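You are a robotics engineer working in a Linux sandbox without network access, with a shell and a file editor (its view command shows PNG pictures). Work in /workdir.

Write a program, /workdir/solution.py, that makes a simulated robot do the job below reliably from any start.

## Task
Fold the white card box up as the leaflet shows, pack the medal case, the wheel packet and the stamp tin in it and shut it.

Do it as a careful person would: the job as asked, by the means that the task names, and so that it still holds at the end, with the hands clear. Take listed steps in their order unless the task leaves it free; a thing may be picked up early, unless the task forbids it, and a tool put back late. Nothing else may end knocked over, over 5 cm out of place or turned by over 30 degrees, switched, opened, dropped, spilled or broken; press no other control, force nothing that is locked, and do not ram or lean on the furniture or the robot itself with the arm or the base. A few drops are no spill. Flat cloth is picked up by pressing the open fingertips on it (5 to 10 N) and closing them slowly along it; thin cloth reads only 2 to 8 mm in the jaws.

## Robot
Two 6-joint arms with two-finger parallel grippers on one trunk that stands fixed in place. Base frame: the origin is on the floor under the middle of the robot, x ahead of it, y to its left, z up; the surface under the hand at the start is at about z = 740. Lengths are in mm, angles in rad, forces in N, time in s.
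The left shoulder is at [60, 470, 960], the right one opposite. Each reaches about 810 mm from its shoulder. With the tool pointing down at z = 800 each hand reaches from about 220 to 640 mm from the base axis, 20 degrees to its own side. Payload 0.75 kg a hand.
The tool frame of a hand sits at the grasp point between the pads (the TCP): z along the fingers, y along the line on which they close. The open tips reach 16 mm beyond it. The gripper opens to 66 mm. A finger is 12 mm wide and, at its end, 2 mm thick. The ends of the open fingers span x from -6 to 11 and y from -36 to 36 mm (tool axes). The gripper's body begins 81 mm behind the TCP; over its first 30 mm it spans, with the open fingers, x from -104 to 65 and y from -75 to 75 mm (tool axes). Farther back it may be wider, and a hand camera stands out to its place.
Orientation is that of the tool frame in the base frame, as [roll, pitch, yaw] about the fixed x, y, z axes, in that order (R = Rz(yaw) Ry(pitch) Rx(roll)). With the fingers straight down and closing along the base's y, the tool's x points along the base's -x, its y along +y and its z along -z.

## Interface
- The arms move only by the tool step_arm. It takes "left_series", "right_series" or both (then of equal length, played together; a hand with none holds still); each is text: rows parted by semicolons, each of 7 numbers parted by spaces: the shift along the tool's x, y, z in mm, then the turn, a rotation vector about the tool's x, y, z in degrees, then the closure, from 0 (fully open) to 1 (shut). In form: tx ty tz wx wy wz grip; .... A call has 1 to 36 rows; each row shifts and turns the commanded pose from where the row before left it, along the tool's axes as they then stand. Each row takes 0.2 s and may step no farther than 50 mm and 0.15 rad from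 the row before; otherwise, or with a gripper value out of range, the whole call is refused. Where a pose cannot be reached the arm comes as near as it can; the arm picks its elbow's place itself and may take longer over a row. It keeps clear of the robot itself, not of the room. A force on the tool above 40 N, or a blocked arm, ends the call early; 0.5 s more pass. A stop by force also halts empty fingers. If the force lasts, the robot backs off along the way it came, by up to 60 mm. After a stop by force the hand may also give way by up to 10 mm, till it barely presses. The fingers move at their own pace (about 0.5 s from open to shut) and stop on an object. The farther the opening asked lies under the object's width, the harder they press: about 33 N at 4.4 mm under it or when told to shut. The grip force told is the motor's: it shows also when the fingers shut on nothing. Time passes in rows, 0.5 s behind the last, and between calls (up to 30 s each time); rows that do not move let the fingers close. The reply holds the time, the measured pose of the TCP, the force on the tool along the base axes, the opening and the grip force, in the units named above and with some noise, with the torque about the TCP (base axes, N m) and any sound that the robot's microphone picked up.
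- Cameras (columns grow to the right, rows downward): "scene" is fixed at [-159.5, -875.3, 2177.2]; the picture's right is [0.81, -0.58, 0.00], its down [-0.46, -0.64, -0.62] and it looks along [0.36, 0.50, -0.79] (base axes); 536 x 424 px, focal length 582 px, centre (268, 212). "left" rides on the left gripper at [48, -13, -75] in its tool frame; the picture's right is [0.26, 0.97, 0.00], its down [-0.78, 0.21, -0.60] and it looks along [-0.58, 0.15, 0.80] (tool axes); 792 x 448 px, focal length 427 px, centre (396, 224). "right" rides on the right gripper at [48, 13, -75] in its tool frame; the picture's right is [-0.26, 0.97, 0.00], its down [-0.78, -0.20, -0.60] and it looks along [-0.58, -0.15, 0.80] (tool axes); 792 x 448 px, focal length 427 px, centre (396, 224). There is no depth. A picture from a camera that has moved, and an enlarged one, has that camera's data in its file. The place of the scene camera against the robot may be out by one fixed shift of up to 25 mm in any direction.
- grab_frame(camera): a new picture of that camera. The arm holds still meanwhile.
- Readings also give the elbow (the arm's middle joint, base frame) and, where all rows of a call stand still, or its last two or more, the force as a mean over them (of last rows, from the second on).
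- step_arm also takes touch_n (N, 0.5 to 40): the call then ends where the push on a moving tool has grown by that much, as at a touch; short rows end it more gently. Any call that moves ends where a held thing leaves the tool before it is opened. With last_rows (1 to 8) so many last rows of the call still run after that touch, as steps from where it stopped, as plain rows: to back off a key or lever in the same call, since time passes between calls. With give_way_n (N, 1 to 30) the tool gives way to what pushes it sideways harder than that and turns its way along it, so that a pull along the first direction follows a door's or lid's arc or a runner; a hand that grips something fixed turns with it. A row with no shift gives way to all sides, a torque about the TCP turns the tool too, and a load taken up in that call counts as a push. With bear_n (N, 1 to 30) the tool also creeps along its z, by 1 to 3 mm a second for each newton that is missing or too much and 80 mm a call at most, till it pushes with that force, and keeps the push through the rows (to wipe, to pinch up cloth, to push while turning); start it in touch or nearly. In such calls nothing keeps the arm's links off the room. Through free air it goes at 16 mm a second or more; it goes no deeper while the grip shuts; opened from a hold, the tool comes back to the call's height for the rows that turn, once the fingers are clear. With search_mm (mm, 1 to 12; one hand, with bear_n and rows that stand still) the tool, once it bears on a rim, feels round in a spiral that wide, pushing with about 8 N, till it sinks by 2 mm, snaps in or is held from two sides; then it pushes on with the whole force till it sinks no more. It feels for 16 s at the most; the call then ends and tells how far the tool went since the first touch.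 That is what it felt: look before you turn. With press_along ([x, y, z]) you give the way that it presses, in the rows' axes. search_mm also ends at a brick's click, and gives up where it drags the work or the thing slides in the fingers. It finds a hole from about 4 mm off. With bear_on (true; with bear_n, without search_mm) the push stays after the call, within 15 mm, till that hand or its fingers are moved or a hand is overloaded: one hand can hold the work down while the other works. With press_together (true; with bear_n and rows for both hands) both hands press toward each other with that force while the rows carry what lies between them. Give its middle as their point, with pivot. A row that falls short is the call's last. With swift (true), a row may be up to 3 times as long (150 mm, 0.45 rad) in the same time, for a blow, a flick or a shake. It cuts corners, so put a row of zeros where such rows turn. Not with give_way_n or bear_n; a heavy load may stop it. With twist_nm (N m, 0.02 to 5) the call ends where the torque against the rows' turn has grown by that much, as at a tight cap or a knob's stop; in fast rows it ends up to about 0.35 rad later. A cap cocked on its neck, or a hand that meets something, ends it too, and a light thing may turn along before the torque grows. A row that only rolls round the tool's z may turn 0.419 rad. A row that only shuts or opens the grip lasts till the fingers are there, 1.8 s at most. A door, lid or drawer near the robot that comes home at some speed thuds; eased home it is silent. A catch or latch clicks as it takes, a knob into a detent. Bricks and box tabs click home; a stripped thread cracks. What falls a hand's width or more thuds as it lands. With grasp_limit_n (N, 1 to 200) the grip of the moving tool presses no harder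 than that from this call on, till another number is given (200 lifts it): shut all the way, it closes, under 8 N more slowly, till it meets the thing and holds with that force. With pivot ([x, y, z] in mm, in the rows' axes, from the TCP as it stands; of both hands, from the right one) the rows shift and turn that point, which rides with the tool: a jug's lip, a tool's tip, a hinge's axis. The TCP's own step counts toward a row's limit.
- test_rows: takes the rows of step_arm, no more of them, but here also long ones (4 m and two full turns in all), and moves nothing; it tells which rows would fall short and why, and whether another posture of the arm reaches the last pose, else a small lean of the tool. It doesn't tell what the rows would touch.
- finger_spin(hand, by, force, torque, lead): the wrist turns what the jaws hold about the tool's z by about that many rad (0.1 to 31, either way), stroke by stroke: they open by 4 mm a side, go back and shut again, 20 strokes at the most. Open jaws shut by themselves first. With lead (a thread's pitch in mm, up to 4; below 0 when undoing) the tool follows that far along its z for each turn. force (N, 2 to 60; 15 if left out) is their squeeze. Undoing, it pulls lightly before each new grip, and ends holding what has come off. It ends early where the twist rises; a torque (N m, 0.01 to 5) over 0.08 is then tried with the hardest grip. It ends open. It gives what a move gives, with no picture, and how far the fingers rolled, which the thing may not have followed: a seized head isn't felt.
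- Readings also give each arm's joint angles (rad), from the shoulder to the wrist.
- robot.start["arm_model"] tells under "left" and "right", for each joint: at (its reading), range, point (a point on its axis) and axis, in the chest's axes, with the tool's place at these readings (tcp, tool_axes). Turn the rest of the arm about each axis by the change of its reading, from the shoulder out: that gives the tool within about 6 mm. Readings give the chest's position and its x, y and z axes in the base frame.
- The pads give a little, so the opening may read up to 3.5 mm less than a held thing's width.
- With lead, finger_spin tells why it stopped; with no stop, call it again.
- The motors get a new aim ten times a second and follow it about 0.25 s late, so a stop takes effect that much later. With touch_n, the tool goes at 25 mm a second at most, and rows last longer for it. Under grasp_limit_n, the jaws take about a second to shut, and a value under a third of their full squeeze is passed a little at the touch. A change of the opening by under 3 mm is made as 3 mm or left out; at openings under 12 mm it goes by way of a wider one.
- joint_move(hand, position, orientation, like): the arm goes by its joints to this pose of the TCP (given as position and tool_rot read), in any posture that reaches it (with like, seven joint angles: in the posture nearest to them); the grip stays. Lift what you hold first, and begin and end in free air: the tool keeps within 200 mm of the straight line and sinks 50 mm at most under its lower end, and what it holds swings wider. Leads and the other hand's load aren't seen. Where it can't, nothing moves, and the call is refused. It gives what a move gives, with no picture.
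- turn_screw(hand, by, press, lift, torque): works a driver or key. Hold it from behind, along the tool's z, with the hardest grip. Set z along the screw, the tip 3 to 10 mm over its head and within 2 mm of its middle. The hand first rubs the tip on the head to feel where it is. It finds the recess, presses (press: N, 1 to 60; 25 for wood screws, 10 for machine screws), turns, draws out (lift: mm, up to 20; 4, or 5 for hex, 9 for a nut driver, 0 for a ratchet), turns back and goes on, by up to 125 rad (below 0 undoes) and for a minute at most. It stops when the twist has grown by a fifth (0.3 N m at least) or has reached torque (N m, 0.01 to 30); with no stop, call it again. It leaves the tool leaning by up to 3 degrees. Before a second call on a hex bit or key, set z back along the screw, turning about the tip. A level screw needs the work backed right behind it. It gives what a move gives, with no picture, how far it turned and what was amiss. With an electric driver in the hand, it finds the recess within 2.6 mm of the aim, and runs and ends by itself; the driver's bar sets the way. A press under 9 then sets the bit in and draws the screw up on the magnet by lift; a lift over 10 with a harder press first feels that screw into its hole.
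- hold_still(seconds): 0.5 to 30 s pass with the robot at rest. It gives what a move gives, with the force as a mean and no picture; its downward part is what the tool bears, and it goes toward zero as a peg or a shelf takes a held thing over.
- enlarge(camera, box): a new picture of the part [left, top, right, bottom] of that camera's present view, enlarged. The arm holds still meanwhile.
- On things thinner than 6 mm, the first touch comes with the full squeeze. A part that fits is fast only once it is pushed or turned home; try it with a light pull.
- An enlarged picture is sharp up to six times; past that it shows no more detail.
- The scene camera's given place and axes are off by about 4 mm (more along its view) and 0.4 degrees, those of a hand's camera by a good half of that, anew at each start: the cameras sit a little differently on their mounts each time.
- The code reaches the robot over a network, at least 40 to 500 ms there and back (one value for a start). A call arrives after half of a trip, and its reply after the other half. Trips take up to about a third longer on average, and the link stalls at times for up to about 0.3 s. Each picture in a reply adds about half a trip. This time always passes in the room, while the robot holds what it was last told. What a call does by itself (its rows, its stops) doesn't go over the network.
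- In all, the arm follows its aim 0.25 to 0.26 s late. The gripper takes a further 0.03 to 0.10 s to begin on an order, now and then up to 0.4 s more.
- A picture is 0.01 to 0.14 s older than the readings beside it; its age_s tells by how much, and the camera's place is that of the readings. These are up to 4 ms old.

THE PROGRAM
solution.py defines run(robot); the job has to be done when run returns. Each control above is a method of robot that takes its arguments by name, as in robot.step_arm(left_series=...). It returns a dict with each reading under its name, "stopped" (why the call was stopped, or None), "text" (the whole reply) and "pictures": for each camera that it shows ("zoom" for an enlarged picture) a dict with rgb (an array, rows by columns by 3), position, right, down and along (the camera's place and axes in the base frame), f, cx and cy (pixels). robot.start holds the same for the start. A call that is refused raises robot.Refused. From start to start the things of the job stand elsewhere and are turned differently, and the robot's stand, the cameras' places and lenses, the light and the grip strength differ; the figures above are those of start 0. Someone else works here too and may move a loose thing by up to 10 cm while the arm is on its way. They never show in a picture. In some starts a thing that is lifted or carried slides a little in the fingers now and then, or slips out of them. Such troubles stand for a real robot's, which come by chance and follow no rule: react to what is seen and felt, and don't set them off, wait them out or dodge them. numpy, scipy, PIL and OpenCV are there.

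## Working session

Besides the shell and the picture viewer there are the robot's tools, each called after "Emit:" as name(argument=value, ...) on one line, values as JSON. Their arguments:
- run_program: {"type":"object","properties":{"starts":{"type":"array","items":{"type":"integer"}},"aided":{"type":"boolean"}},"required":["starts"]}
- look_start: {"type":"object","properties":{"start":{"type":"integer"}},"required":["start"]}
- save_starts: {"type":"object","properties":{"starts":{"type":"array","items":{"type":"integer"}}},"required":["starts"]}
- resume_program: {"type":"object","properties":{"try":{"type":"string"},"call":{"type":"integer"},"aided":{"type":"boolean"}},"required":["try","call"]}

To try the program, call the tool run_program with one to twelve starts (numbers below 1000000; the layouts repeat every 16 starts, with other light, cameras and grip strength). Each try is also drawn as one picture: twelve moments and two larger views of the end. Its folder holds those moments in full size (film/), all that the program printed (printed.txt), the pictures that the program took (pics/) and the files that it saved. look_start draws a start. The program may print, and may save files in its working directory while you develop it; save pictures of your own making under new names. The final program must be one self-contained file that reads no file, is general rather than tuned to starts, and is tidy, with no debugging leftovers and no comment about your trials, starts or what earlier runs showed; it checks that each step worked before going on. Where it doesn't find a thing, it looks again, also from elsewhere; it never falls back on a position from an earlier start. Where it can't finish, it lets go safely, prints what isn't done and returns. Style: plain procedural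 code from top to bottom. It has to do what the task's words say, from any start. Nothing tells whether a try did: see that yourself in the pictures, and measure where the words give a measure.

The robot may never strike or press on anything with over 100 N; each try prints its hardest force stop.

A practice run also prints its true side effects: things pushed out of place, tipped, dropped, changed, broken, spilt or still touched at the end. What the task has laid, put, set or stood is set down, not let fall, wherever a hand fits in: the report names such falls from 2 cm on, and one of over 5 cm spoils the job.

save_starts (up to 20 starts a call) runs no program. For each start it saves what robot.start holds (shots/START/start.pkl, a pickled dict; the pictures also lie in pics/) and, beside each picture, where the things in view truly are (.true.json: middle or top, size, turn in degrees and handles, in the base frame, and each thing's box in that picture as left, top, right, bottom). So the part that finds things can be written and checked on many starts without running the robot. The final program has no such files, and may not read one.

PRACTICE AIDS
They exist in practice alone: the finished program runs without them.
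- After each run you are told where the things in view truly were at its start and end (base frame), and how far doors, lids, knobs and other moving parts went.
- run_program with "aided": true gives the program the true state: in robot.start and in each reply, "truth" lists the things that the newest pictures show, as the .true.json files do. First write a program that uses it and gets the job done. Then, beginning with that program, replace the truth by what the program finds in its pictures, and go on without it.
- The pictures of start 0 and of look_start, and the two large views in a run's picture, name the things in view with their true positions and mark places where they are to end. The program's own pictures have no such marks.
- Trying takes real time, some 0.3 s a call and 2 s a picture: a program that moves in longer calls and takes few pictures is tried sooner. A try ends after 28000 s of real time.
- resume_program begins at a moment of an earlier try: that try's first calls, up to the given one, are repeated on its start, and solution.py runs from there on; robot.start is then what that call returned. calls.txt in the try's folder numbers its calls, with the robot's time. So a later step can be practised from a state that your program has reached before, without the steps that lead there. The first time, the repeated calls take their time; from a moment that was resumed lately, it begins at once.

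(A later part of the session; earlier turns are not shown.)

View /workdir/pics/s.png

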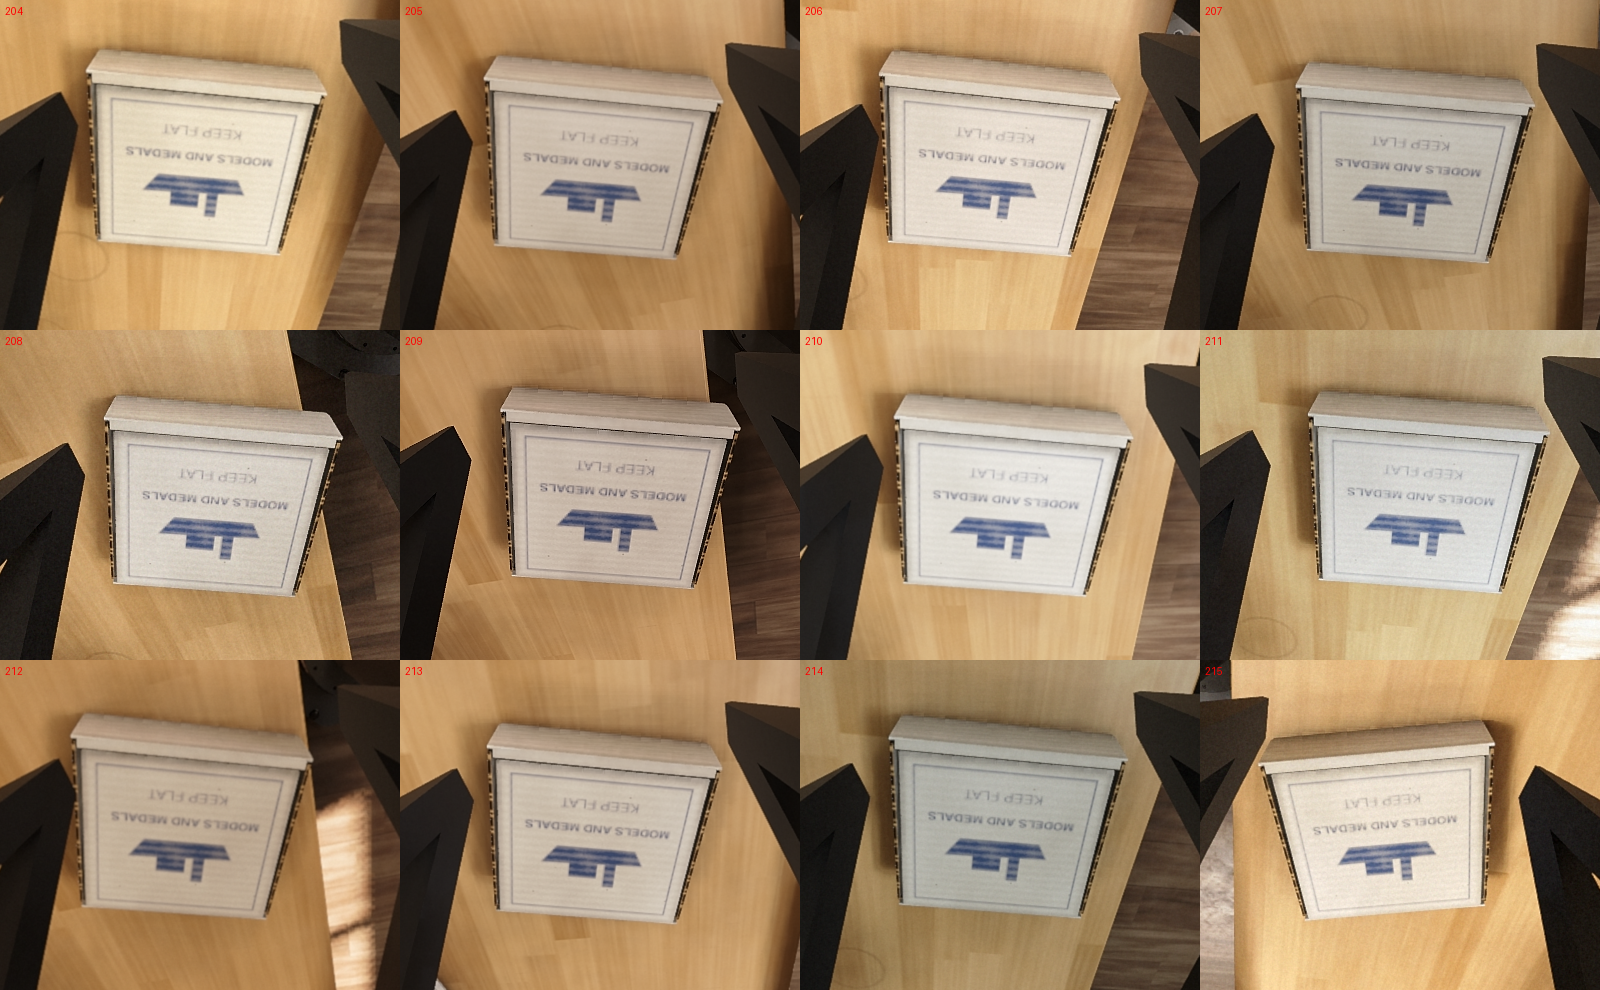

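View /workdir/runs/101_start208/film.png

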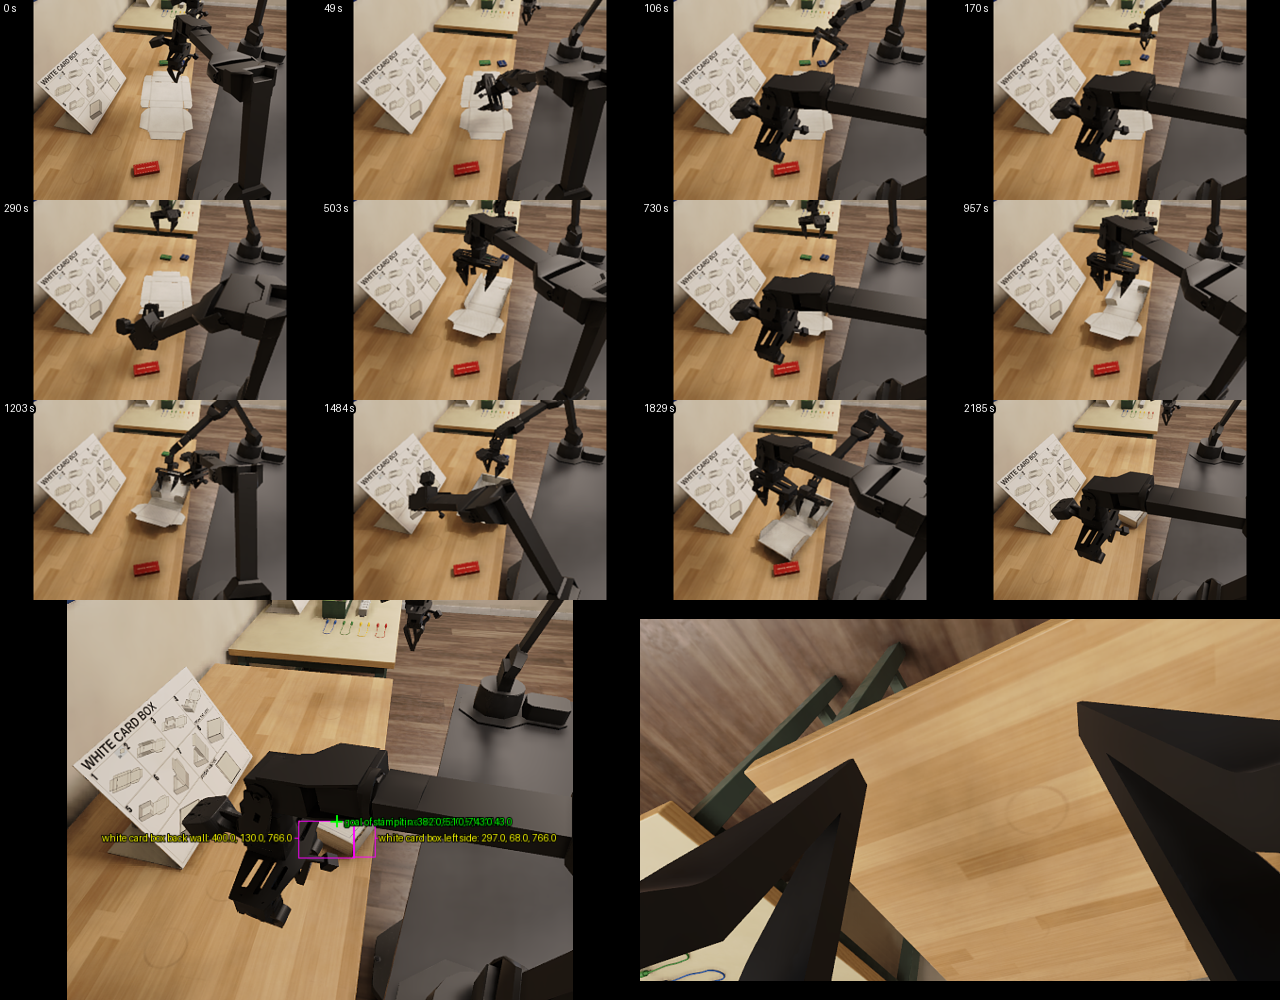

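```bash
cd /workdir; python3 - <<'E'
from PIL import Image, ImageDraw
import glob
W=Image.new('RGB',(4*396,3*224))
for k,s in enumerate(range(204,216)):
    fs=sorted(glob.glob('/workdir/runs/101_start%d/pics/*.png'%s))
    im=Image.open(fs[-3]).convert('RGB').crop((198,40,594,264)); ImageDraw.Draw(im).text((5,5),str(s)+fs[-3][-14:],fill='red')
    W.paste(im,(k%4*396,k//4*224))
W.save('/workdir/pics/s.png')
E
grep -n -i -B6 -A3 "force\|stopp" runs/101_start208/calls.txt | cut -c1-220 | head -40; sed -n 78,135p src/i_job.py
```

```text
        crease_lid(0)
        raise Trouble('the blank does not tip up')


def roll_side(sign):
    """Fold a side wall up and over by turning the wrist, with its front ear for a handle."""
    side, top = 'side' + sign, 155
    choices = [(0.3 * (15 - turn), (116 * SIGNS[sign], -118), 90 + turn * SIGNS[sign]) for turn in (15, 8, 0)]
    course = [rocked(13), {**rocked(22), 'front ear' + sign: 0}, {side: top}]
    hand, grip, hold = arrange(lambda: plan_pinch(state['front hand'], 'front ear' + sign, choices, course, 60,
                                                  LID_SPOTS))
    rock(hold)
    pinch(hand, grip, 60)
    lead(hand, grip, course[1:])
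    wait(25)
    lead(hand, grip, [{side: 100}, {side: sprung(top), **rocked(17)}])
    release(hand)
    state['folds'][side] = 82.0
    unpress()


def raise_side(sign, attempt):
    if state['folds']['side' + sign] < 50:
        return roll_side(sign)
    push_panel('side' + sign, 146, [(126 * SIGNS[sign], y) for y in (0, -40, 40)],
               [(-40 * SIGNS[sign], y) for y in (0, 45, -45)] + [(0, 55), (0, -55)], 3, 30)


def fold_ear(name, attempt):
    side, end = SIGNS[name[-1]], -1 if name.startswith('front') else 1
    push_panel(name, min(156 + 6 * attempt, 166), [(97 * side, 125.5 * end - 2.5)],
               [(-20 * side, -20 * end), (20 * side, -45 * end), (-40 * side, 30 * end), (-40 * side, -45 * end)], 1, 25)


def straighten_side(sign, attempt):
    push_panel('side' + sign, 96 + 2 * attempt, [(126 * SIGNS[sign], y) for y in (0, -40, 40)],
               [(-30 * SIGNS[sign], y) for y in (0, 45, -45)] + [(0, 45), (0, -45)], 3, 10 + 10 * min(attempt, 2))


def crease_front(attempt):
    """Pinch the inner wall so deep that its own crease stays flat, and crease the top and the foot of the front wall."""
    choices = [(0.2 * abs(turn), (0, -131), 90 + turn) for turn in range(-30, 31, 15)]
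    rolled, lifted = {'front': 6, 'top': 122}, {'front': 66, 'top': 62}
    course = [rocked(13), {'tilt': 0, 'lid': 20, 'front': 8, 'top': 50, 'inner': 0}, rolled, lifted]

    def plan():
        first = plan_pinch(state['front hand'], 'top', choices, course[:1], 60, LID_SPOTS)
        second = plan_pinch(state['front hand'], 'top', choices, course, 60)
        third = plan_pinch(state['front hand'], 'top', [(0, *second[2][1:3])] if second[2] else [],
                           [rolled, lifted], 0, [(0, 108), (0, 60)])
        return max(first[0], second[0], third[0]), *second[1:3], first[3], third[3]

    hand, grip, lid_hold, back_hold = arrange(plan)
    rock(lid_hold)
    pinch(hand, grip, 60)
    tilt = state['folds']['tilt']
    unpress()
    state['folds']['tilt'] = tilt
```

View /workdir/pics/s.png

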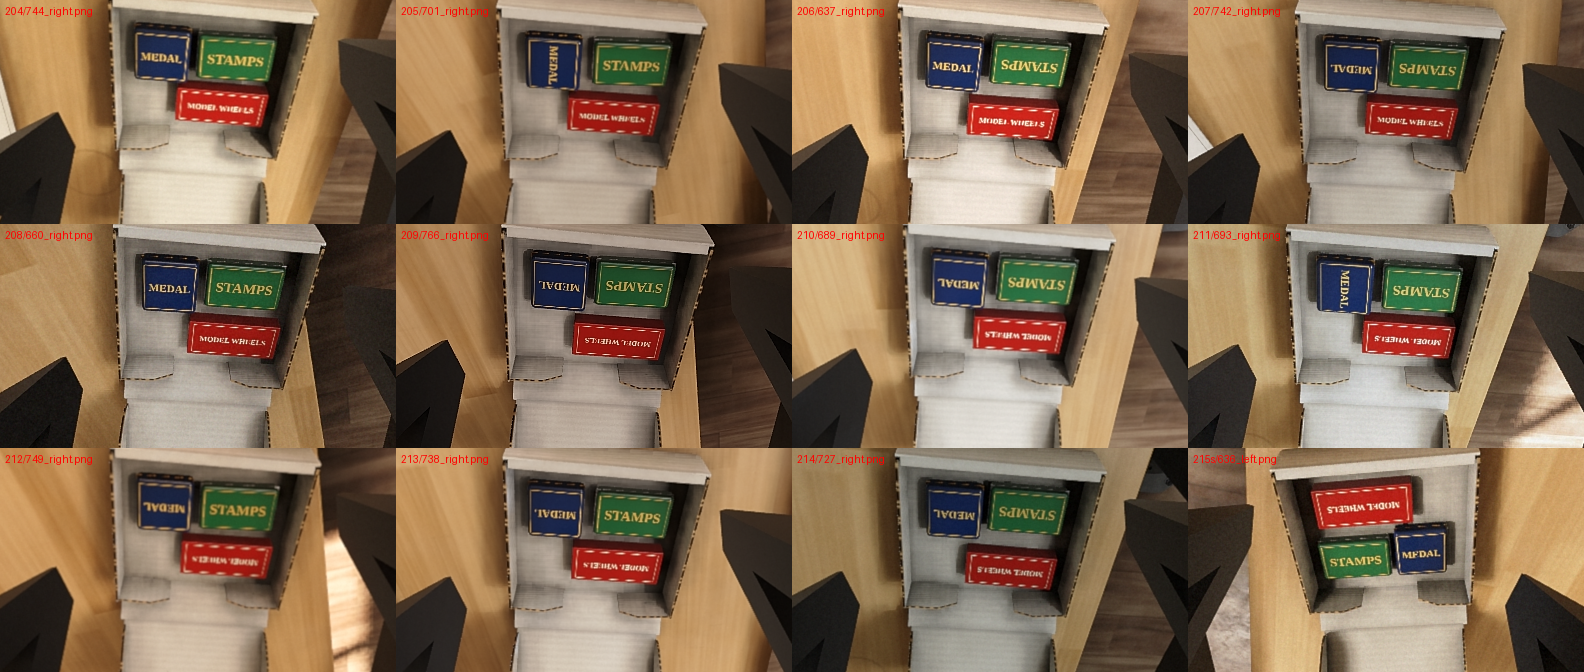

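```bash
cd /workdir; head -3 runs/101_start208/calls.txt | cut -c1-200; awk 'NR>=255 && NR<=345' runs/101_start208/calls.txt | cut -c1-60 | sed -E 's/ +/ /g' | tr '\n' '|' | cut -c1-5000; echo; cat src/f_motion.py
```

```text
1 0.9 s joint_move
2 1.8 s joint_move
3 5.7 s step_arm
255 806.5 s step_arm|256 808.9 s step_arm|257 816.8 s step_arm|258 822.4 s step_arm|259 848.1 s hold_still|260 855.3 s step_arm|261 859.6 s step_arm|262 862.5 s step_arm|263 869.3 s step_arm|264 870.5 s hold_still|265 870.7 s grab_frame|266 871.0 s grab_frame|267 886.4 s step_arm|268 888.2 s step_arm|269 890.3 s step_arm|270 891.5 s step_arm|271 895.9 s step_arm|272 897.9 s step_arm|273 900.7 s step_arm|274 905.4 s step_arm|275 906.8 s step_arm|276 908.0 s hold_still|277 908.2 s grab_frame|278 908.6 s grab_frame|279 918.0 s step_arm|280 921.1 s step_arm|281 923.5 s step_arm|282 927.0 s step_arm|283 929.4 s step_arm|284 935.5 s step_arm|285 936.5 s step_arm|286 938.6 s step_arm|287 941.4 s step_arm|288 942.8 s step_arm|289 945.0 s step_arm|290 947.7 s step_arm|291 951.1 s step_arm|292 955.7 s step_arm|293 956.7 s joint_move|294 957.6 s joint_move|295 958.8 s hold_still|296 959.1 s grab_frame|297 959.4 s grab_frame|298 986.8 s step_arm|299 988.5 s step_arm|300 990.6 s step_arm|301 991.8 s step_arm|302 995.1 s step_arm|303 996.7 s step_arm|304 999.5 s step_arm|305 1004.8 s step_arm|306 1006.1 s step_arm|307 1007.3 s hold_still|308 1007.5 s grab_frame|309 1008.0 s grab_frame|310 1020.7 s step_arm|311 1023.9 s step_arm|312 1026.2 s step_arm|313 1032.5 s step_arm|314 1034.9 s step_arm|315 1042.8 s step_arm|316 1047.8 s step_arm|317 1073.5 s hold_still|318 1080.7 s step_arm|319 1085.0 s step_arm|320 1091.2 s step_arm|321 1098.9 s step_arm|322 1100.2 s hold_still|323 1100.3 s grab_frame|324 1100.7 s grab_frame|325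 1111.2 s step_arm|326 1114.3 s step_arm|327 1116.6 s step_arm|328 1120.0 s step_arm|329 1122.4 s step_arm|330 1127.9 s step_arm|331 1138.6 s hold_still|332 1143.8 s step_arm|333 1148.1 s step_arm|334 1153.0 s step_arm|335 1156.2 s step_arm|336 1157.4 s hold_still|337 1157.6 s grab_frame|338 1158.0 s grab_frame|339 1171.3 s step_arm|340 1174.5 s step_arm|341 1176.8 s step_arm|342 1179.7 s step_arm|343 1182.1 s step_arm|344 1187.2 s step_arm|345 1198.0 s hold_still|



# ---------------------------------------------------------------- moving

# How far each joint comes to rest from its command, after moving up and after moving down.
LAG_RISING = np.radians([-0.08, 0.40, 0.03, -0.30, -0.17, -0.10])
LAG_FALLING = np.radians([0.08, 0.70, 0.75, 0.13, 0.18, 0.15])
LAG_PER_LOAD = np.radians([0, 0.21, 0, 0, 0, 0])      # more after moving down, for each N m at the shoulder
STIFFNESS = vec(72, 265, 240, 70, 70, 20) * 1000      # of the joints, in N mm a radian


def joints_now(hand):
    q = read_joints(hand)
    return q + joint_error(q, state['errors'][hand])


def pose_now(hand):
    return (*forward(hand, joints_now(hand)), state['opening'][hand], NO_PUSH)


def pose_aimed(hand):
    return (*forward(hand, state['aim'][hand]), state['opening'][hand], NO_PUSH)


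def body_now(hand):
    return balls(hand, state['aim'][hand], state['opening'][hand])


def jaws(hand):
    return state['reply'][hand + '_opening']


def tips(pose):
    return pose[0] + TIP * pose[1][:, 2]


def miss(hand):
    """From where the finger tips are to be to where they are, in the box's axes."""
    return (tips(pose_now(hand)) - tips(pose_aimed(hand))) @ box_frame(state['box'])[0]


def tip_rates(hand, q):
    """How the finger tips move with each joint."""
    places = np.array([tips(forward(hand, q + d)) for d in np.vstack([np.zeros(6), 1e-4 * np.eye(6)])])
    return (places[1:] - places[0]) / 1e-4


def compliance(hand, q):
    """How far (mm) the finger tips give for each newton."""
    rates = tip_rates(hand, q)
    return rates.T @ (rates / STIFFNESS[:, None])


def wait(seconds):
    state['reply'] = state['robot'].hold_still(seconds=seconds)


def take_over(hand):
    """Carry on from where the hand is, its command being its reading."""
    state['command'][hand] = read_pose(hand)
    state['aim'][hand] = joints_now(hand)
    state['lag'][hand] = np.zeros(6)
    state['trim'][hand] = np.zeros(6)
    state['push'][hand] = NO_PUSH


def anchor():
    """Make the hands' commands known, by ordering them to where they are in free air."""
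    for hand in HANDS:
        take_over(hand)
        reply = state['reply']
        state['reply'] = state['robot'].joint_move(hand=hand, position=list(reply[hand + '_position']),
                                                   orientation=list(reply[hand + '_tool_rot']),
                                                   like=list(reply[hand + '_joint angles']))
    state['adrift'] = False


def rows_for(hand, path):
    """The rows for a path, allowing for the joints' errors, lag and give, and the hand's state after them."""
    (p, R), aim, lag, rows = state['command'][hand], state['aim'][hand], state['lag'][hand], []
    for q, opening, push in path:
        if np.any(q != aim):
            lag = np.clip(lag - 4 * (q - aim), LAG_RISING, LAG_FALLING + LAG_PER_LOAD * weight_loads(q)[0])
        off = joint_error(q, state['errors'][hand]) + lag + state['trim'][hand]
        p1, R1 = forward(hand, q - off + tip_rates(hand, q) @ push / STIFFNESS)
        rows.append([*R.T @ (p1 - p), *np.degrees(rot_vector(R.T @ R1)), np.clip(1 - opening / 66, 0, 1)])
        p, R, aim = p1, R1, q
    text = '; '.join(' '.join('%.3f' % value for value in row) for row in rows)
    return text, dict(command=(p, R), aim=aim, lag=lag, opening=path[-1][1], push=path[-1][2])


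def play(paths, loose=False, **options):
    """Run paths of (true joint angles, opening, push), one entry a row.

    With loose it does not matter if what was between the fingers comes free."""
    while any(paths.values()):
        count = min(36, max(len(path) for path in paths.values()))
        series = {hand: rows_for(hand, (path + path[-1:] * count)[:count]) for hand, path in paths.items() if path}
        reply = state['robot'].step_arm(**{hand + '_series': text for hand, (text, _) in series.items()}, **options)
        state['reply'], stopped = reply, reply['stopped']
        state['clicked'] |= 'click' in reply['text']
        for hand, (_, after) in series.items():
            for key, value in after.items():
                state[key][hand] = value
        if stopped and loose and 'left the tool' in stopped:
            count = int((re.findall(r'row (\d+)', stopped) or [count])[0])
            for hand in series:
                q = paths[hand][:max(1, count - 1)][-1][0]
                state['command'][hand] = forward(hand, q - joint_error(q, state['errors'][hand]))
            paths, state['adrift'] = {hand: paths[hand][count:] or [row_now(hand)] for hand in series}, True
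            continue
        if stopped:
            for hand in HANDS:
                take_over(hand)
        shortfalls = [float(mm) for mm in re.findall(r'short by ([\d.]+) mm', reply['text'])]
        state['adrift'] |= bool(stopped or shortfalls)
        if stopped or max(shortfalls, default=0) > 4:
            raise Trouble(stopped or 'an arm fell short of its aim')
        paths = {hand: path[count:] for hand, path in paths.items()}


def row_now(hand):
    return state['aim'][hand], state['opening'][hand], state['push'][hand]


def straight_path(hand, row, pose, step):
    """Rows from a row to a pose along a straight line, step mm each."""
    (q, opening0, push0), (p1, R1, opening1, push1) = row, pose
    p0, R0 = forward(hand, q)
    turn, path = rot_vector(R0.T @ R1), []
    count = int(np.ceil(max(np.linalg.norm(p1 - p0) / step, np.linalg.norm(turn) / min(0.1, step / 70),
                            np.linalg.norm(push1 - push0) / 4, 0.5)))
    for s in np.arange(1, count + 1) / count:
        before, q = q, inverse(hand, p0 + s * (p1 - p0), R0 @ rot(s * turn), like=q)
        if q is None or np.abs(q - before).max() > 0.6:
            raise Trouble('the %s hand cannot reach %s' % (hand, np.round(p1)))
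        path.append((q, opening0 + s * (opening1 - opening0), push0 + s * (push1 - push0)))
    return path


def move_both(poses, step=8.0, **options):
    """Move hands in step with each other, each along straight lines through its own list of poses."""
    paths = {hand: [row_now(hand)] for hand in poses}
    for k in range(max(len(each) for each in poses.values())):
        legs = {hand: straight_path(hand, paths[hand][-1], each[min(k, len(each) - 1)], step)
                for hand, each in poses.items()}
        count = max(len(leg) for leg in legs.values())
        for hand, leg in legs.items():
            paths[hand] += [leg[((i + 1) * len(leg) - 1) // count] for i in range(count)]
    play({hand: path[1:] for hand, path in paths.items()}, **options)


def move(hand, *poses, step=8.0, **options):
    move_both({hand: poses}, step, **options)


def follow(hand, poses, limit, extra=NO_PUSH):
    """Move through poses, pushing by up to limit harder where the tips lag; gives that extra push."""
    for p, R, opening, push in poses:
        move(hand, (p, R, opening, push + extra), step=3, loose=True)
        lag = tips(pose_aimed(hand)) - tips(pose_now(hand))
        extra = extra + 0.5 * np.linalg.solve(compliance(hand, state['aim'][hand]), lag)
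        extra = extra * limit / max(limit, np.linalg.norm(extra))
    return extra


def trim(*hands):
    """Allow from now on for how far these hands, which touch nothing, have come to rest from their aim."""
    for hand in hands:
        state['trim'][hand] = np.clip(state['trim'][hand] + joints_now(hand) - state['aim'][hand], -0.02, 0.02)


def swing(hand, corners):
    """Joint angles, one set a row, that lead through these postures with all joints moving together."""
    joints = []
    for a, b in zip(corners, corners[1:]):
        poses = [forward(hand, q) for q in np.linspace(a, b, 9)]
        pace = max(max(np.linalg.norm(v[0] - u[0]) / 30, np.linalg.norm(v[1] - u[1]) / 0.145)
                   for u, v in zip(poses, poses[1:]))
        joints += list(np.linspace(a, b, int(np.ceil(8 * pace)) + 1)[1:])
    return joints or corners[-1:]


def travel(hand, pose):
    """Take the hand to a pose by a way that is clear of everything."""
    start, goal = state['aim'][hand], inverse(hand, *pose[:2])
    if goal is None:
        raise Trouble('the %s hand cannot reach %s' % (hand, np.round(pose[0])))
    shapes, other, rng = [card_shape({}, (), 14)], body_now(other_hand(hand)), np.random.default_rng(0)
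    upward, best = vec(0, -1, 0.6, 0, 0.3, 0), (np.inf, None)
    for size in np.linspace(0, 1, 40):
        detour = size * rng.normal(0, [0.3, 0, 0.3, 0, 0.3, 0])
        corners = [np.clip(q + np.sqrt(size) * rng.uniform(0, 0.8) * upward + detour, *LIMITS.T) for q in (start, goal)]
        joints = swing(hand, [start, *corners, goal])
        lack = sum(tightness(balls(hand, q, pose[2]), shapes, other, 14) + 99 * max(0, 0.25 - q[4]) for q in joints)
        if lack + 0.1 * len(joints) < best[0]:
            best = lack + 0.1 * len(joints), joints
        if lack < 2:
            break
    play({hand: [(q, pose[2], NO_PUSH) for q in best[1]]}, loose=True)


def park(*hands):
    for hand in hands:
        travel(hand, (vec(330, 450 * SIDE[hand], 1010), axes(-UP, Y), 66.0, NO_PUSH))


def let_go():
    """Ease off, open the fingers and draw the hands back, whatever they were doing."""
    for hand in sorted(HANDS, key=lambda hand: hand == state['holder']):
        pose = backed(pose_now(hand), 0, min(66.0, jaws(hand) + 22))
        if tips(pose)[2] < TABLE + 220:
            for each in (pose, raised(backed(pose, 30), 5), raised(backed(pose, 60), 25)):
                try:
                    move(hand, each, step=5, loose=True, grasp_limit_n=200)
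                except (Trouble, state['robot'].Refused):
                    pass
    state['holder'] = None
    state['folds']['tilt'] = 0.0


def begin(robot):
    state.update(robot=robot, reply=robot.start, command={}, aim={}, lag={}, trim={}, push={}, holder=None,
                 clicked=False, locked=False,
                 opening={hand: 66.0 for hand in HANDS}, box=np.zeros(3), goods={}, leaflet=[],
                 folds={name: 0.0 for name in NAMES[1:] + ['tilt']},
                 errors={'scene': np.zeros(6), 'left': np.zeros(15), 'right': np.zeros(15)})
    anchor()
```

```bash
cd /workdir; ls runs/101_start208/pics | grep png | sed -n '30,52p' | tr '\n' ' '; python3 - <<'E'
from PIL import Image, ImageDraw
import glob
fs=sorted(glob.glob('/workdir/runs/101_start208/pics/*.png'))
fs=[f for f in fs if 275<int(f.split('/')[-1][:3])<350][:8]
W=Image.new('RGB',(4*450,2*400))
for k,f in enumerate(fs):
    im=Image.open(f).convert('RGB').crop((170,20,620,420)); ImageDraw.Draw(im).text((5,5),f[-14:],fill='red')
    W.paste(im,(k//2*450,k%2*400))
W.save('/workdir/pics/s.png')
E
```

```text
119_right.png 126_right.png 148_left.png 149_right.png 162_left.png 163_right.png 170_right.png 190_left.png 191_right.png 197_right.png 216_left.png 217_right.png 229_left.png 230_right.png 246_left.png 247_right.png 265_left.png 266_right.png 271_right.png 277_right.png 283_right.png 295_left.png 296_right.png 
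```

View /workdir/pics/s.png

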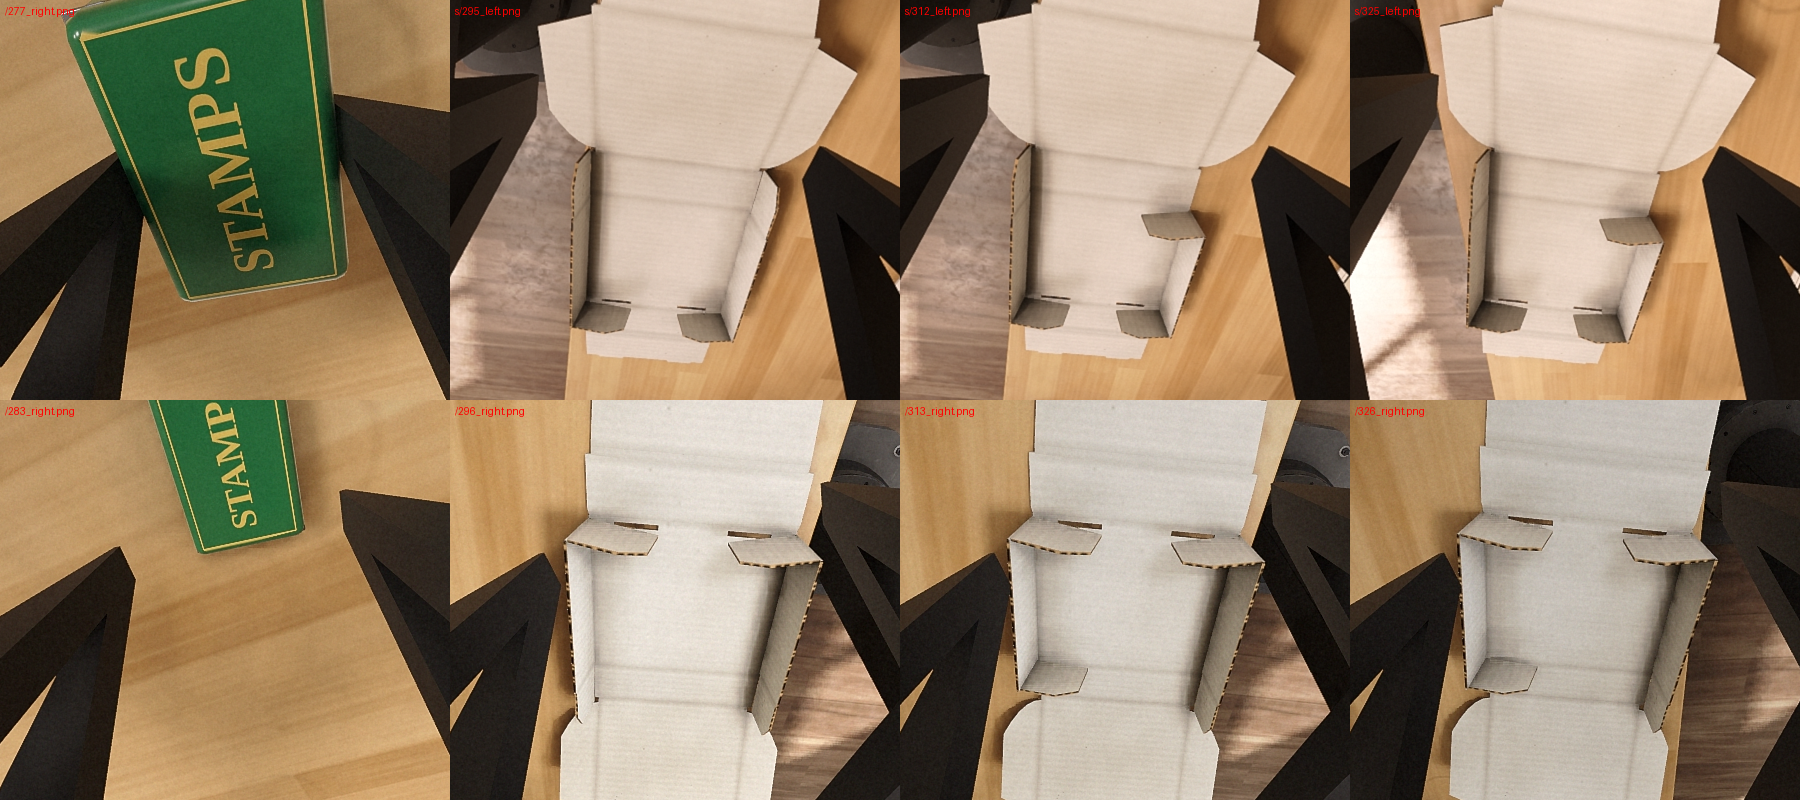

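```bash
cd /workdir; python3 - <<'E'
from PIL import Image, ImageDraw
import glob
fs=sorted(glob.glob('/workdir/runs/101_start208/pics/*.png'))
fs=[f for f in fs if 324<int(f.split('/')[-1][:3])<400][:8]
W=Image.new('RGB',(4*450,2*400))
for k,f in enumerate(fs):
    im=Image.open(f).convert('RGB').crop((170,20,620,420)); ImageDraw.Draw(im).text((5,5),f[-14:],fill='red')
    W.paste(im,(k//2*450,k%2*400))
W.save('/workdir/pics/s.png')
E
sed -n 1,60p src/e_plan.py
```

```text
# ---------------------------------------------------------------- choosing postures that reach and keep clear
# A pose is (TCP, tool axes, opening, push): the push is the force that the finger tips are to exert there.

NO_PUSH = np.zeros(3)
# The hand as balls (x, y, z, radius) in the tool frame; a finger's y counts from its pad.
PALM = np.array([[x, y, -83, 21] for x in (-21, 21) for y in (-59, -20, 20, 59)]
                + [[46, 0, -80, 24], [-62, 0, -113, 27], [-88, 0, -113, 27],
                   [0, 0, -125, 44], [0, 0, -165, 38], [0, 0, -200, 42]], float)
FINGER = np.array([[x, y, z, y] for xs, y, z in (((0, 7), 3, 11), ((-3, 7), 6, -2), ((-7, 8), 8.5, -14),
                                                   ((-9, 9), 11, -28), ((-8, 8), 14, -46)) for x in xs], float)
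PLATFORM = (np.eye(3), np.zeros(3), vec(-400, -600, 783), vec(175, 600, 833))
SHOULDERS = (np.eye(3), np.zeros(3), vec(-400, -560, 833), vec(140, 560, 1030))
PANEL_LOW = np.array([[*np.min(panel[3], 0), -CARD / 2] for panel in PANELS.values()])
PANEL_HIGH = np.array([[*np.max(panel[3], 0), CARD / 2] for panel in PANELS.values()])
EASY, HARD = 12.0, 40.0                     # costs up to which a plan is good, and is still tried


def lean(degrees, heading):
    """The way the fingers point when they lean from straight down toward the level direction heading."""
    a = np.radians(degrees)
    return np.sin(a) * heading - np.cos(a) * UP


def level(degrees):
    return vec(np.cos(np.radians(degrees)), np.sin(np.radians(degrees)), 0)


def at(tip, T, opening=0.0, push=NO_PUSH):
    """Pose with the middle between the finger tips at tip and tool axes T, all in the box frame."""
    R, origin = box_frame(state['box'])
    return origin + R @ (tip - TIP * T[:, 2]), R @ T, opening, R @ push


def lowest_corner(T):
    """From the middle of a finger's end to its lowest corner."""
    return (3.5 - 5.5 * np.clip(T[2, 0] / 0.05, -1, 1)) * T[:, 0]


def pad_at(point, T, facing, opening, push=NO_PUSH):
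    """Pose with the lowest corner of the pad that looks along facing at point."""
    return at(point + np.sign(facing @ T[:, 1]) * opening / 2 * T[:, 1] - lowest_corner(T), T, opening, push)


def backed(pose, distance, opening=None):
    """The pose drawn back along the fingers, pushing on nothing."""
    return pose[0] - distance * pose[1][:, 2], pose[1], pose[2] if opening is None else opening, NO_PUSH


def raised(pose, height):
    return pose[0] + height * UP, pose[1], pose[2], NO_PUSH


def balls(hand, q, opening):
    """The arm from the elbow on as balls (x, y, z, radius) in the base frame; the fingers come last."""
    p, R = forward(hand, q)
    finger = FINGER + [0, opening / 2, 0, 0]
    local = np.vstack([PALM, finger, finger * [1, -1, 1, 1]])
    elbow = shoulder(hand) + rot_z(-SIDE[hand] * q[0]) @ rot_y(q[1]) @ vec(60, 0, 300)
```

View /workdir/pics/s.png

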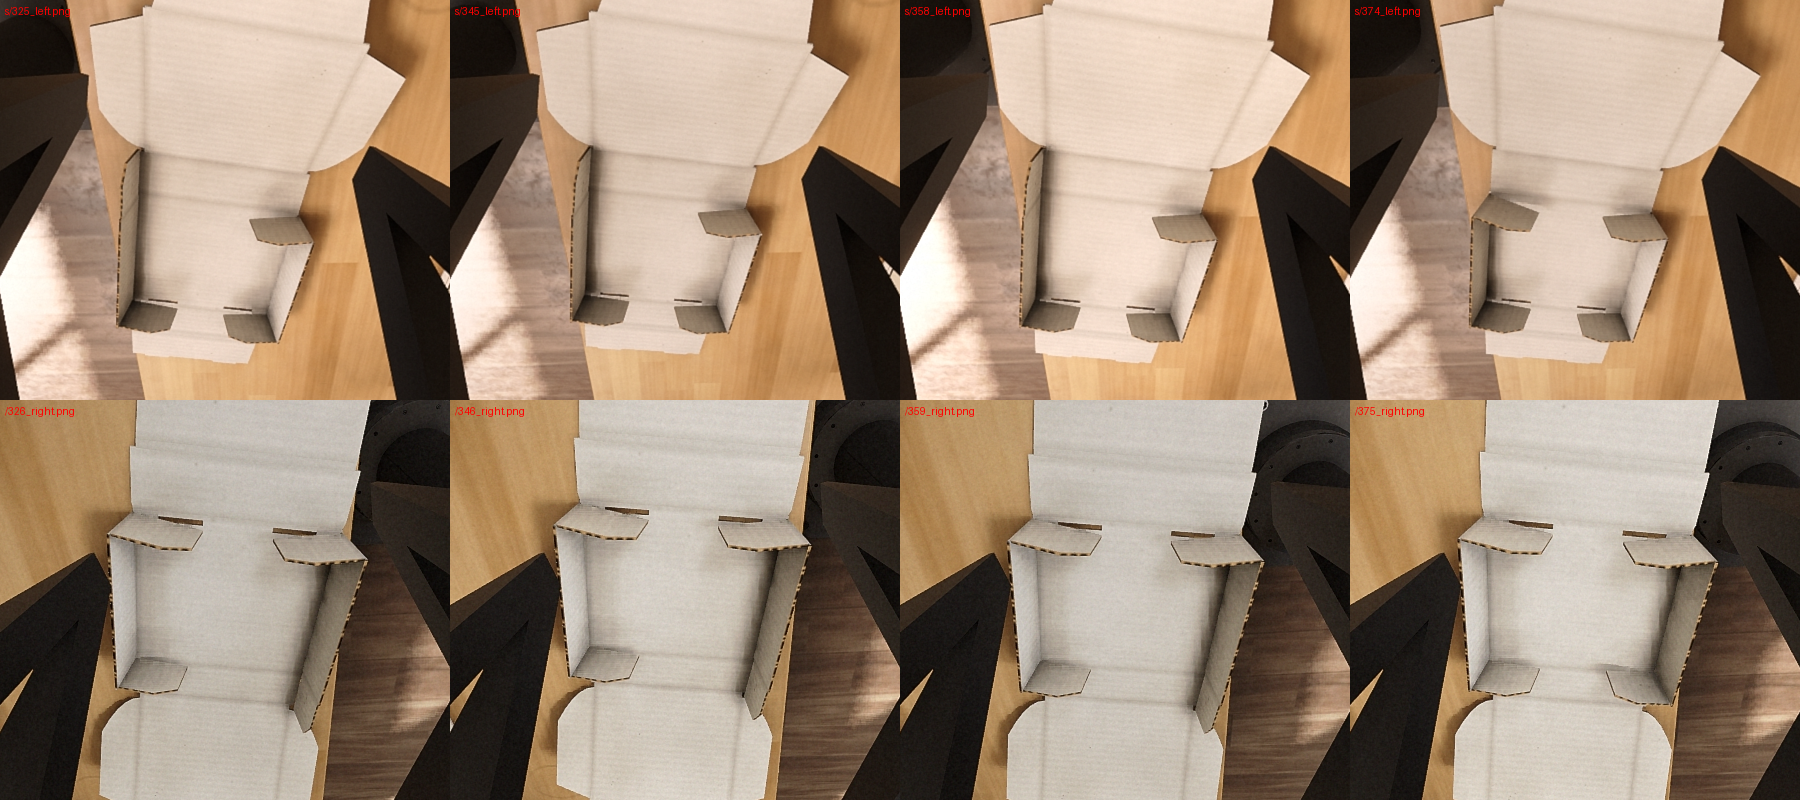

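```bash
cd /workdir; cat > solution.py <<'E'
def run(robot):
    s = robot.start
    print(s['stopped'])
    for k in s:
        if k.startswith(('left', 'right')) and 'elbow' not in k:
            print(k, s[k])
    for c in ('left', 'right', 'scene'):
        robot.grab_frame(camera=c)
    robot.enlarge(camera='scene', box=[150, 100, 350, 260])
E
```

```text
(no output)
```

Emit:
resume_program(try="101_start208", call=284)

```text
start 208: the program ran to its end; ended at 937 s after 4 calls; force stops 1, the hardest at 40 N; side effects: sale box is still touched; sale box left back ear is still touched; picture: runs/102_start208/film.png
truly, at the start (base frame, mm): white card box middle [442.0, -85.0, 741.0], turned 19.0 degrees; medal case middle [433.0, -365.0, 750.0], turned 126.0 degrees; white card box inside top [442.0, -83.0, 743.0], turned 19.0 degrees; wheel packet middle [363.0, 377.0, 750.0], turned -149.0 degrees; stamp tin middle [539.0, -335.0, 749.0], turned -153.0 degrees; white card box lid middle [376.0, 111.0, 741.0], turned to 0.0 degrees (shut 90.0, open 0.0); white card box left lid wing middle [280.0, 82.0, 741.0], turned to 0.0 degrees (shut 90.0, open 0.0); white card box lid flap middle [346.0, 202.0, 741.0], turned to 0.0 degrees (shut 90.0, open 0.0); white card box back wall middle [408.0, 16.0, 741.0], turned to -0.0 degrees (shut 90.0, open 0.0); white card box left back ear middle [304.0, -20.0, 741.0], turned to 0.0 degrees (shut 90.0, open 0.0); white card box right lid wing middle [471.0, 146.0, 741.0], turned to 0.0 degrees (shut 90.0, open 0.0); white card box left front ear middle [372.0, -222.0, 741.0], turned to -0.0 degrees (shut 90.0, open 0.0); white card box right back ear middle [513.0, 50.0, 741.0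], turned to 0.0 degrees (shut 90.0, open 0.0); white card box left side middle [337.0, -120.0, 741.0], turned to 0.0 degrees (shut 90.0, open 0.0); white card box front wall middle [476.0, -185.0, 741.0], turned to -0.0 degrees (shut 90.0, open 0.0); white card box wall top middle [485.0, -211.0, 741.0], turned to -0.0 degrees (shut 90.0, open 0.0)
truly, at the end (base frame, mm): white card box middle [409.0, -17.0, 741.0], turned 0.0 degrees; medal case middle [436.0, -442.0, 750.0], turned 86.0 degrees; white card box inside top [409.0, -16.0, 743.0], turned 0.0 degrees; wheel packet middle [363.0, 377.0, 750.0], turned -149.0 degrees; stamp tin middle [559.0, -440.0, 749.0], turned 178.0 degrees; white card box left back ear middle [319.0, 88.0, 765.0], turned to 2.3 degrees (shut 90.0, open 0.0); white card box left front ear middle [346.0, -93.0, 771.0], turned to 95.6 degrees (shut 90.0, open 0.0); white card box front wall middle [409.0, -123.0, 742.0], turned to 0.5 degrees (shut 90.0, open 0.0); white card box left side middle [318.0, -17.0, 765.0], turned to 79.2 degrees (shut 90.0, open 0.0); white card box left lid wing middle [309.0, 186.0, 773.0], turned to 1.1 degrees (shut 90.0, open 0.0); white card box wall top middle [409.0, -151.0, 742.0], turned to -0.2 degrees (shut 90.0, open 0.0); white card box right front ear middle [471.0, -93.0, 771.0], turned to 94.3 degrees (shut 90.0, open 0.0); white card box inner wall middle [409.0, -178.0, 742.0], turned to -0.4 degrees (shut 90.0, open 0.0); white card box right side middle [500.0, -18.0, 765.0], turned to 78.4 degrees (shut 90.0, open 0.0); white card box back wall middle [409.0, 88.0, 741.0], turned to -0.0 degrees (shut 90.0, open 0.0); white card box right back ear middle [474.0, 59.0, 770.0],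 turned to 94.2 degrees (shut 90.0, open 0.0)
truly, parts that move: white card box lid turns from 90 (shut) to 0 (open) degrees: 0 at the start, 0 to 67.7 on the way, 22.3 at the end; white card box left lid wing turns from 90 (shut) to 0 (open) degrees: 0 at the start, 0 to 1.2 on the way, 1.1 at the end; white card box lid flap turns from 90 (shut) to 0 (open) degrees: 0 at the start, 0 to 3.6 on the way, 1.4 at the end; white card box back wall turns from 90 (shut) to 0 (open) degrees: -0 at the start, -4.4 to -0 on the way, -0 at the end; white card box left back ear turns from 90 (shut) to 0 (open) degrees: 0 at the start, -4.2 to 2.3 on the way, 2.3 at the end; white card box right lid wing turns from 90 (shut) to 0 (open) degrees: 0 at the start, 0 to 0.1 on the way, 0.1 at the end; white card box left front ear turns from 90 (shut) to 0 (open) degrees: -0 at the start, -1 to 159.4 on the way, 95.6 at the end; white card box right back ear turns from 90 (shut) to 0 (open) degrees: 0 at the start, -4.1 to 157.2 on the way, 94.2 at the end
stopped in row 28 (left hand): the force on the tool passed its limit at 40 N (the readings are from after the stop); the commanded pose is now the measured one
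left_position [276.6, 103.0, 760.3]
left_tool_rot [3.131, 0.531, 0.779]
left_ft_force [1.6, -2.5, 0.2]
left_ft_torque [0.1, 0.11, -0.17]
left_opening 0.0
left_finger_force 0.2
left_joint angles [0.798, 0.628, 0.0, 1.841, 0.766, 0.817, -2.142]
right_position [384.4, -65.6, 758.6]
right_tool_rot [3.121, -0.436, 0.576]
right_ft_force [-0.9, -3.5, 1.8]
right_ft_torque [0.16, -0.02, -0.06]
right_opening 56.2
right_finger_force 0.6
right_joint angles [0.963, 0.675, 0.0, 1.707, -0.478, 0.4, -2.34]
left joints allow a turn about the tool's z of [0.873, -5.061]
```

```bash
cd /workdir; cp solution_101.py solution.py; python3 - <<'E'
from PIL import Image
import glob
fs=sorted(glob.glob('/workdir/runs/102_start208/pics/*.png'))[-4:]
print(fs)
W=Image.new('RGB',(1584,448))
for k,f in enumerate(fs[:2]):
    W.paste(Image.open(f).convert('RGB'),(k*792,0))
W.save('/workdir/pics/s.png')
E
sed -n 60,147p src/e_plan.py
```

```text
['/workdir/runs/102_start208/pics/335_left.png', '/workdir/runs/102_start208/pics/336_right.png', '/workdir/runs/102_start208/pics/337_scene.png', '/workdir/runs/102_start208/pics/338_zoom.png']
    elbow = shoulder(hand) + rot_z(-SIDE[hand] * q[0]) @ rot_y(q[1]) @ vec(60, 0, 300)
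    arm = elbow + np.outer([0, 0.2, 0.4, 0.6, 0.8], p - WRIST * R[:, 2] - elbow)
    return np.column_stack([np.vstack([arm, p + local[:, :3] @ R.T]), np.append(np.full(5, 42.0), local[:, 3])])


def standing(Q, t):
    return (Q[:, 2, 2] < 0.99) | (t[:, 2] > 12 + CARD)


def card_shape(folds, touched=(), berth=-2.0):
    """The panels' axes and origins in the box frame, and how far the fingers are to keep off each."""
    Q, t = (np.array(each) for each in zip(*panel_frames({**state['folds'], **folds}).values()))
    return Q, t, np.where(standing(Q, t) & ~np.isin(NAMES, touched), berth, -99.0)


def room_blocks():
    """The robot's trunk, the leaflet and the goods: axes, origins, and two opposite corners of each."""
    goods = [(rot_z(place[3]), place[:3], -GOODS[name] * [0.5, 0.5, 0], GOODS[name] * [0.5, 0.5, 1])
             for name, place in state['goods'].items()]
    return [np.array(each) for each in zip(PLATFORM, SHOULDERS, *state['leaflet'], *goods)]


def gaps(points, Q, t, low, high):
    """Distance of each point from each block."""
    local = ((points[None] - t[:, None]) @ Q).swapaxes(0, 1)
    return np.sqrt((np.maximum(np.maximum(low - local, local - high), 0) ** 2).sum(-1))


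def tightness(body, shapes, other=None, berth=-2.0):
    """How many mm are lacking for the balls of an arm to be clear of everything; the fingers need only berth."""
    points, radii, solid = body[:, :3], body[:, 3:], len(body) - 2 * len(FINGER)
    room, height = room_blocks(), points[:, 2:] - radii - TABLE
    margins = np.where(room[3][:, 2] > 50, 14, 4)
    margins[0] = 24
    lack = [np.max(margins + radii - gaps(points, *room)), 12 - height[:solid].min(), berth - height.min()]
    R, origin = box_frame(state['box'])
    for Q, t, berths in shapes:
        gap = gaps((points - origin) @ R, Q, t, PANEL_LOW, PANEL_HIGH) - radii
        lack += [max(8, berth) - gap[:solid].min(), np.max(berths - gap[solid:])]
    if other is not None:
        lack.append(22 - np.min(cdist(points, other[:, :3]) - radii - other[:, 3]))
    return max(0.0, *lack)


def strain(q):
    """A cost for joints near their ends, an arm at full stretch and a wrist that is nearly straight."""
    margin = np.minimum(q - LIMITS[:, 0], LIMITS[:, 1] - q).min()
    return 60 * max(0, 0.25 - margin) + 30 * max(0, 0.85 - q[2]) + 60 * max(0, 0.4 - q[4]) \
        + 4 * max(0, abs(q[3]) - 1.3) + 0.3 * abs(q[5])


def judge(hand, steps, other=None, bound=np.inf):
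    """Cost of a series of (pose, shapes of the card), and the balls that it sweeps; other counts for the first."""
    joints = [None]
    if not steps:
        return np.inf, None
    for pose, _ in steps:
        q = inverse(hand, *pose[:2], like=joints[-1])
        if q is None or strain(q) >= bound or (len(joints) > 1 and np.abs(q - joints[-1]).max() > 2.0):
            return np.inf, None
        joints.append(q)
    cost, swept = 0.0, []
    for q, (pose, shapes) in zip(joints[1:], steps):
        swept.append(balls(hand, q, pose[2]))
        cost, other = max(cost, strain(q) + 2 * tightness(swept[-1], shapes, other)), None
        if cost >= bound:
            return np.inf, None
    return cost, np.vstack(swept)


def choose(hand, options, steps_of, other=None):
    """The best of the options (price, option): its cost, the option and the balls that it sweeps."""
    best, bound = (np.inf, None, None), HARD
    for price, option in sorted(options, key=lambda each: each[0]):
        if price >= bound:
            break
        cost, swept = judge(hand, steps_of(option), other, bound - price)
        if cost < np.inf:
            best, bound = (price + cost, option, swept), price + cost
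    return best


def cheapest(plans):
    return min(plans, key=lambda plan: plan[0])


def other_hand(hand):
    return HANDS[1 - HANDS.index(hand)]
```

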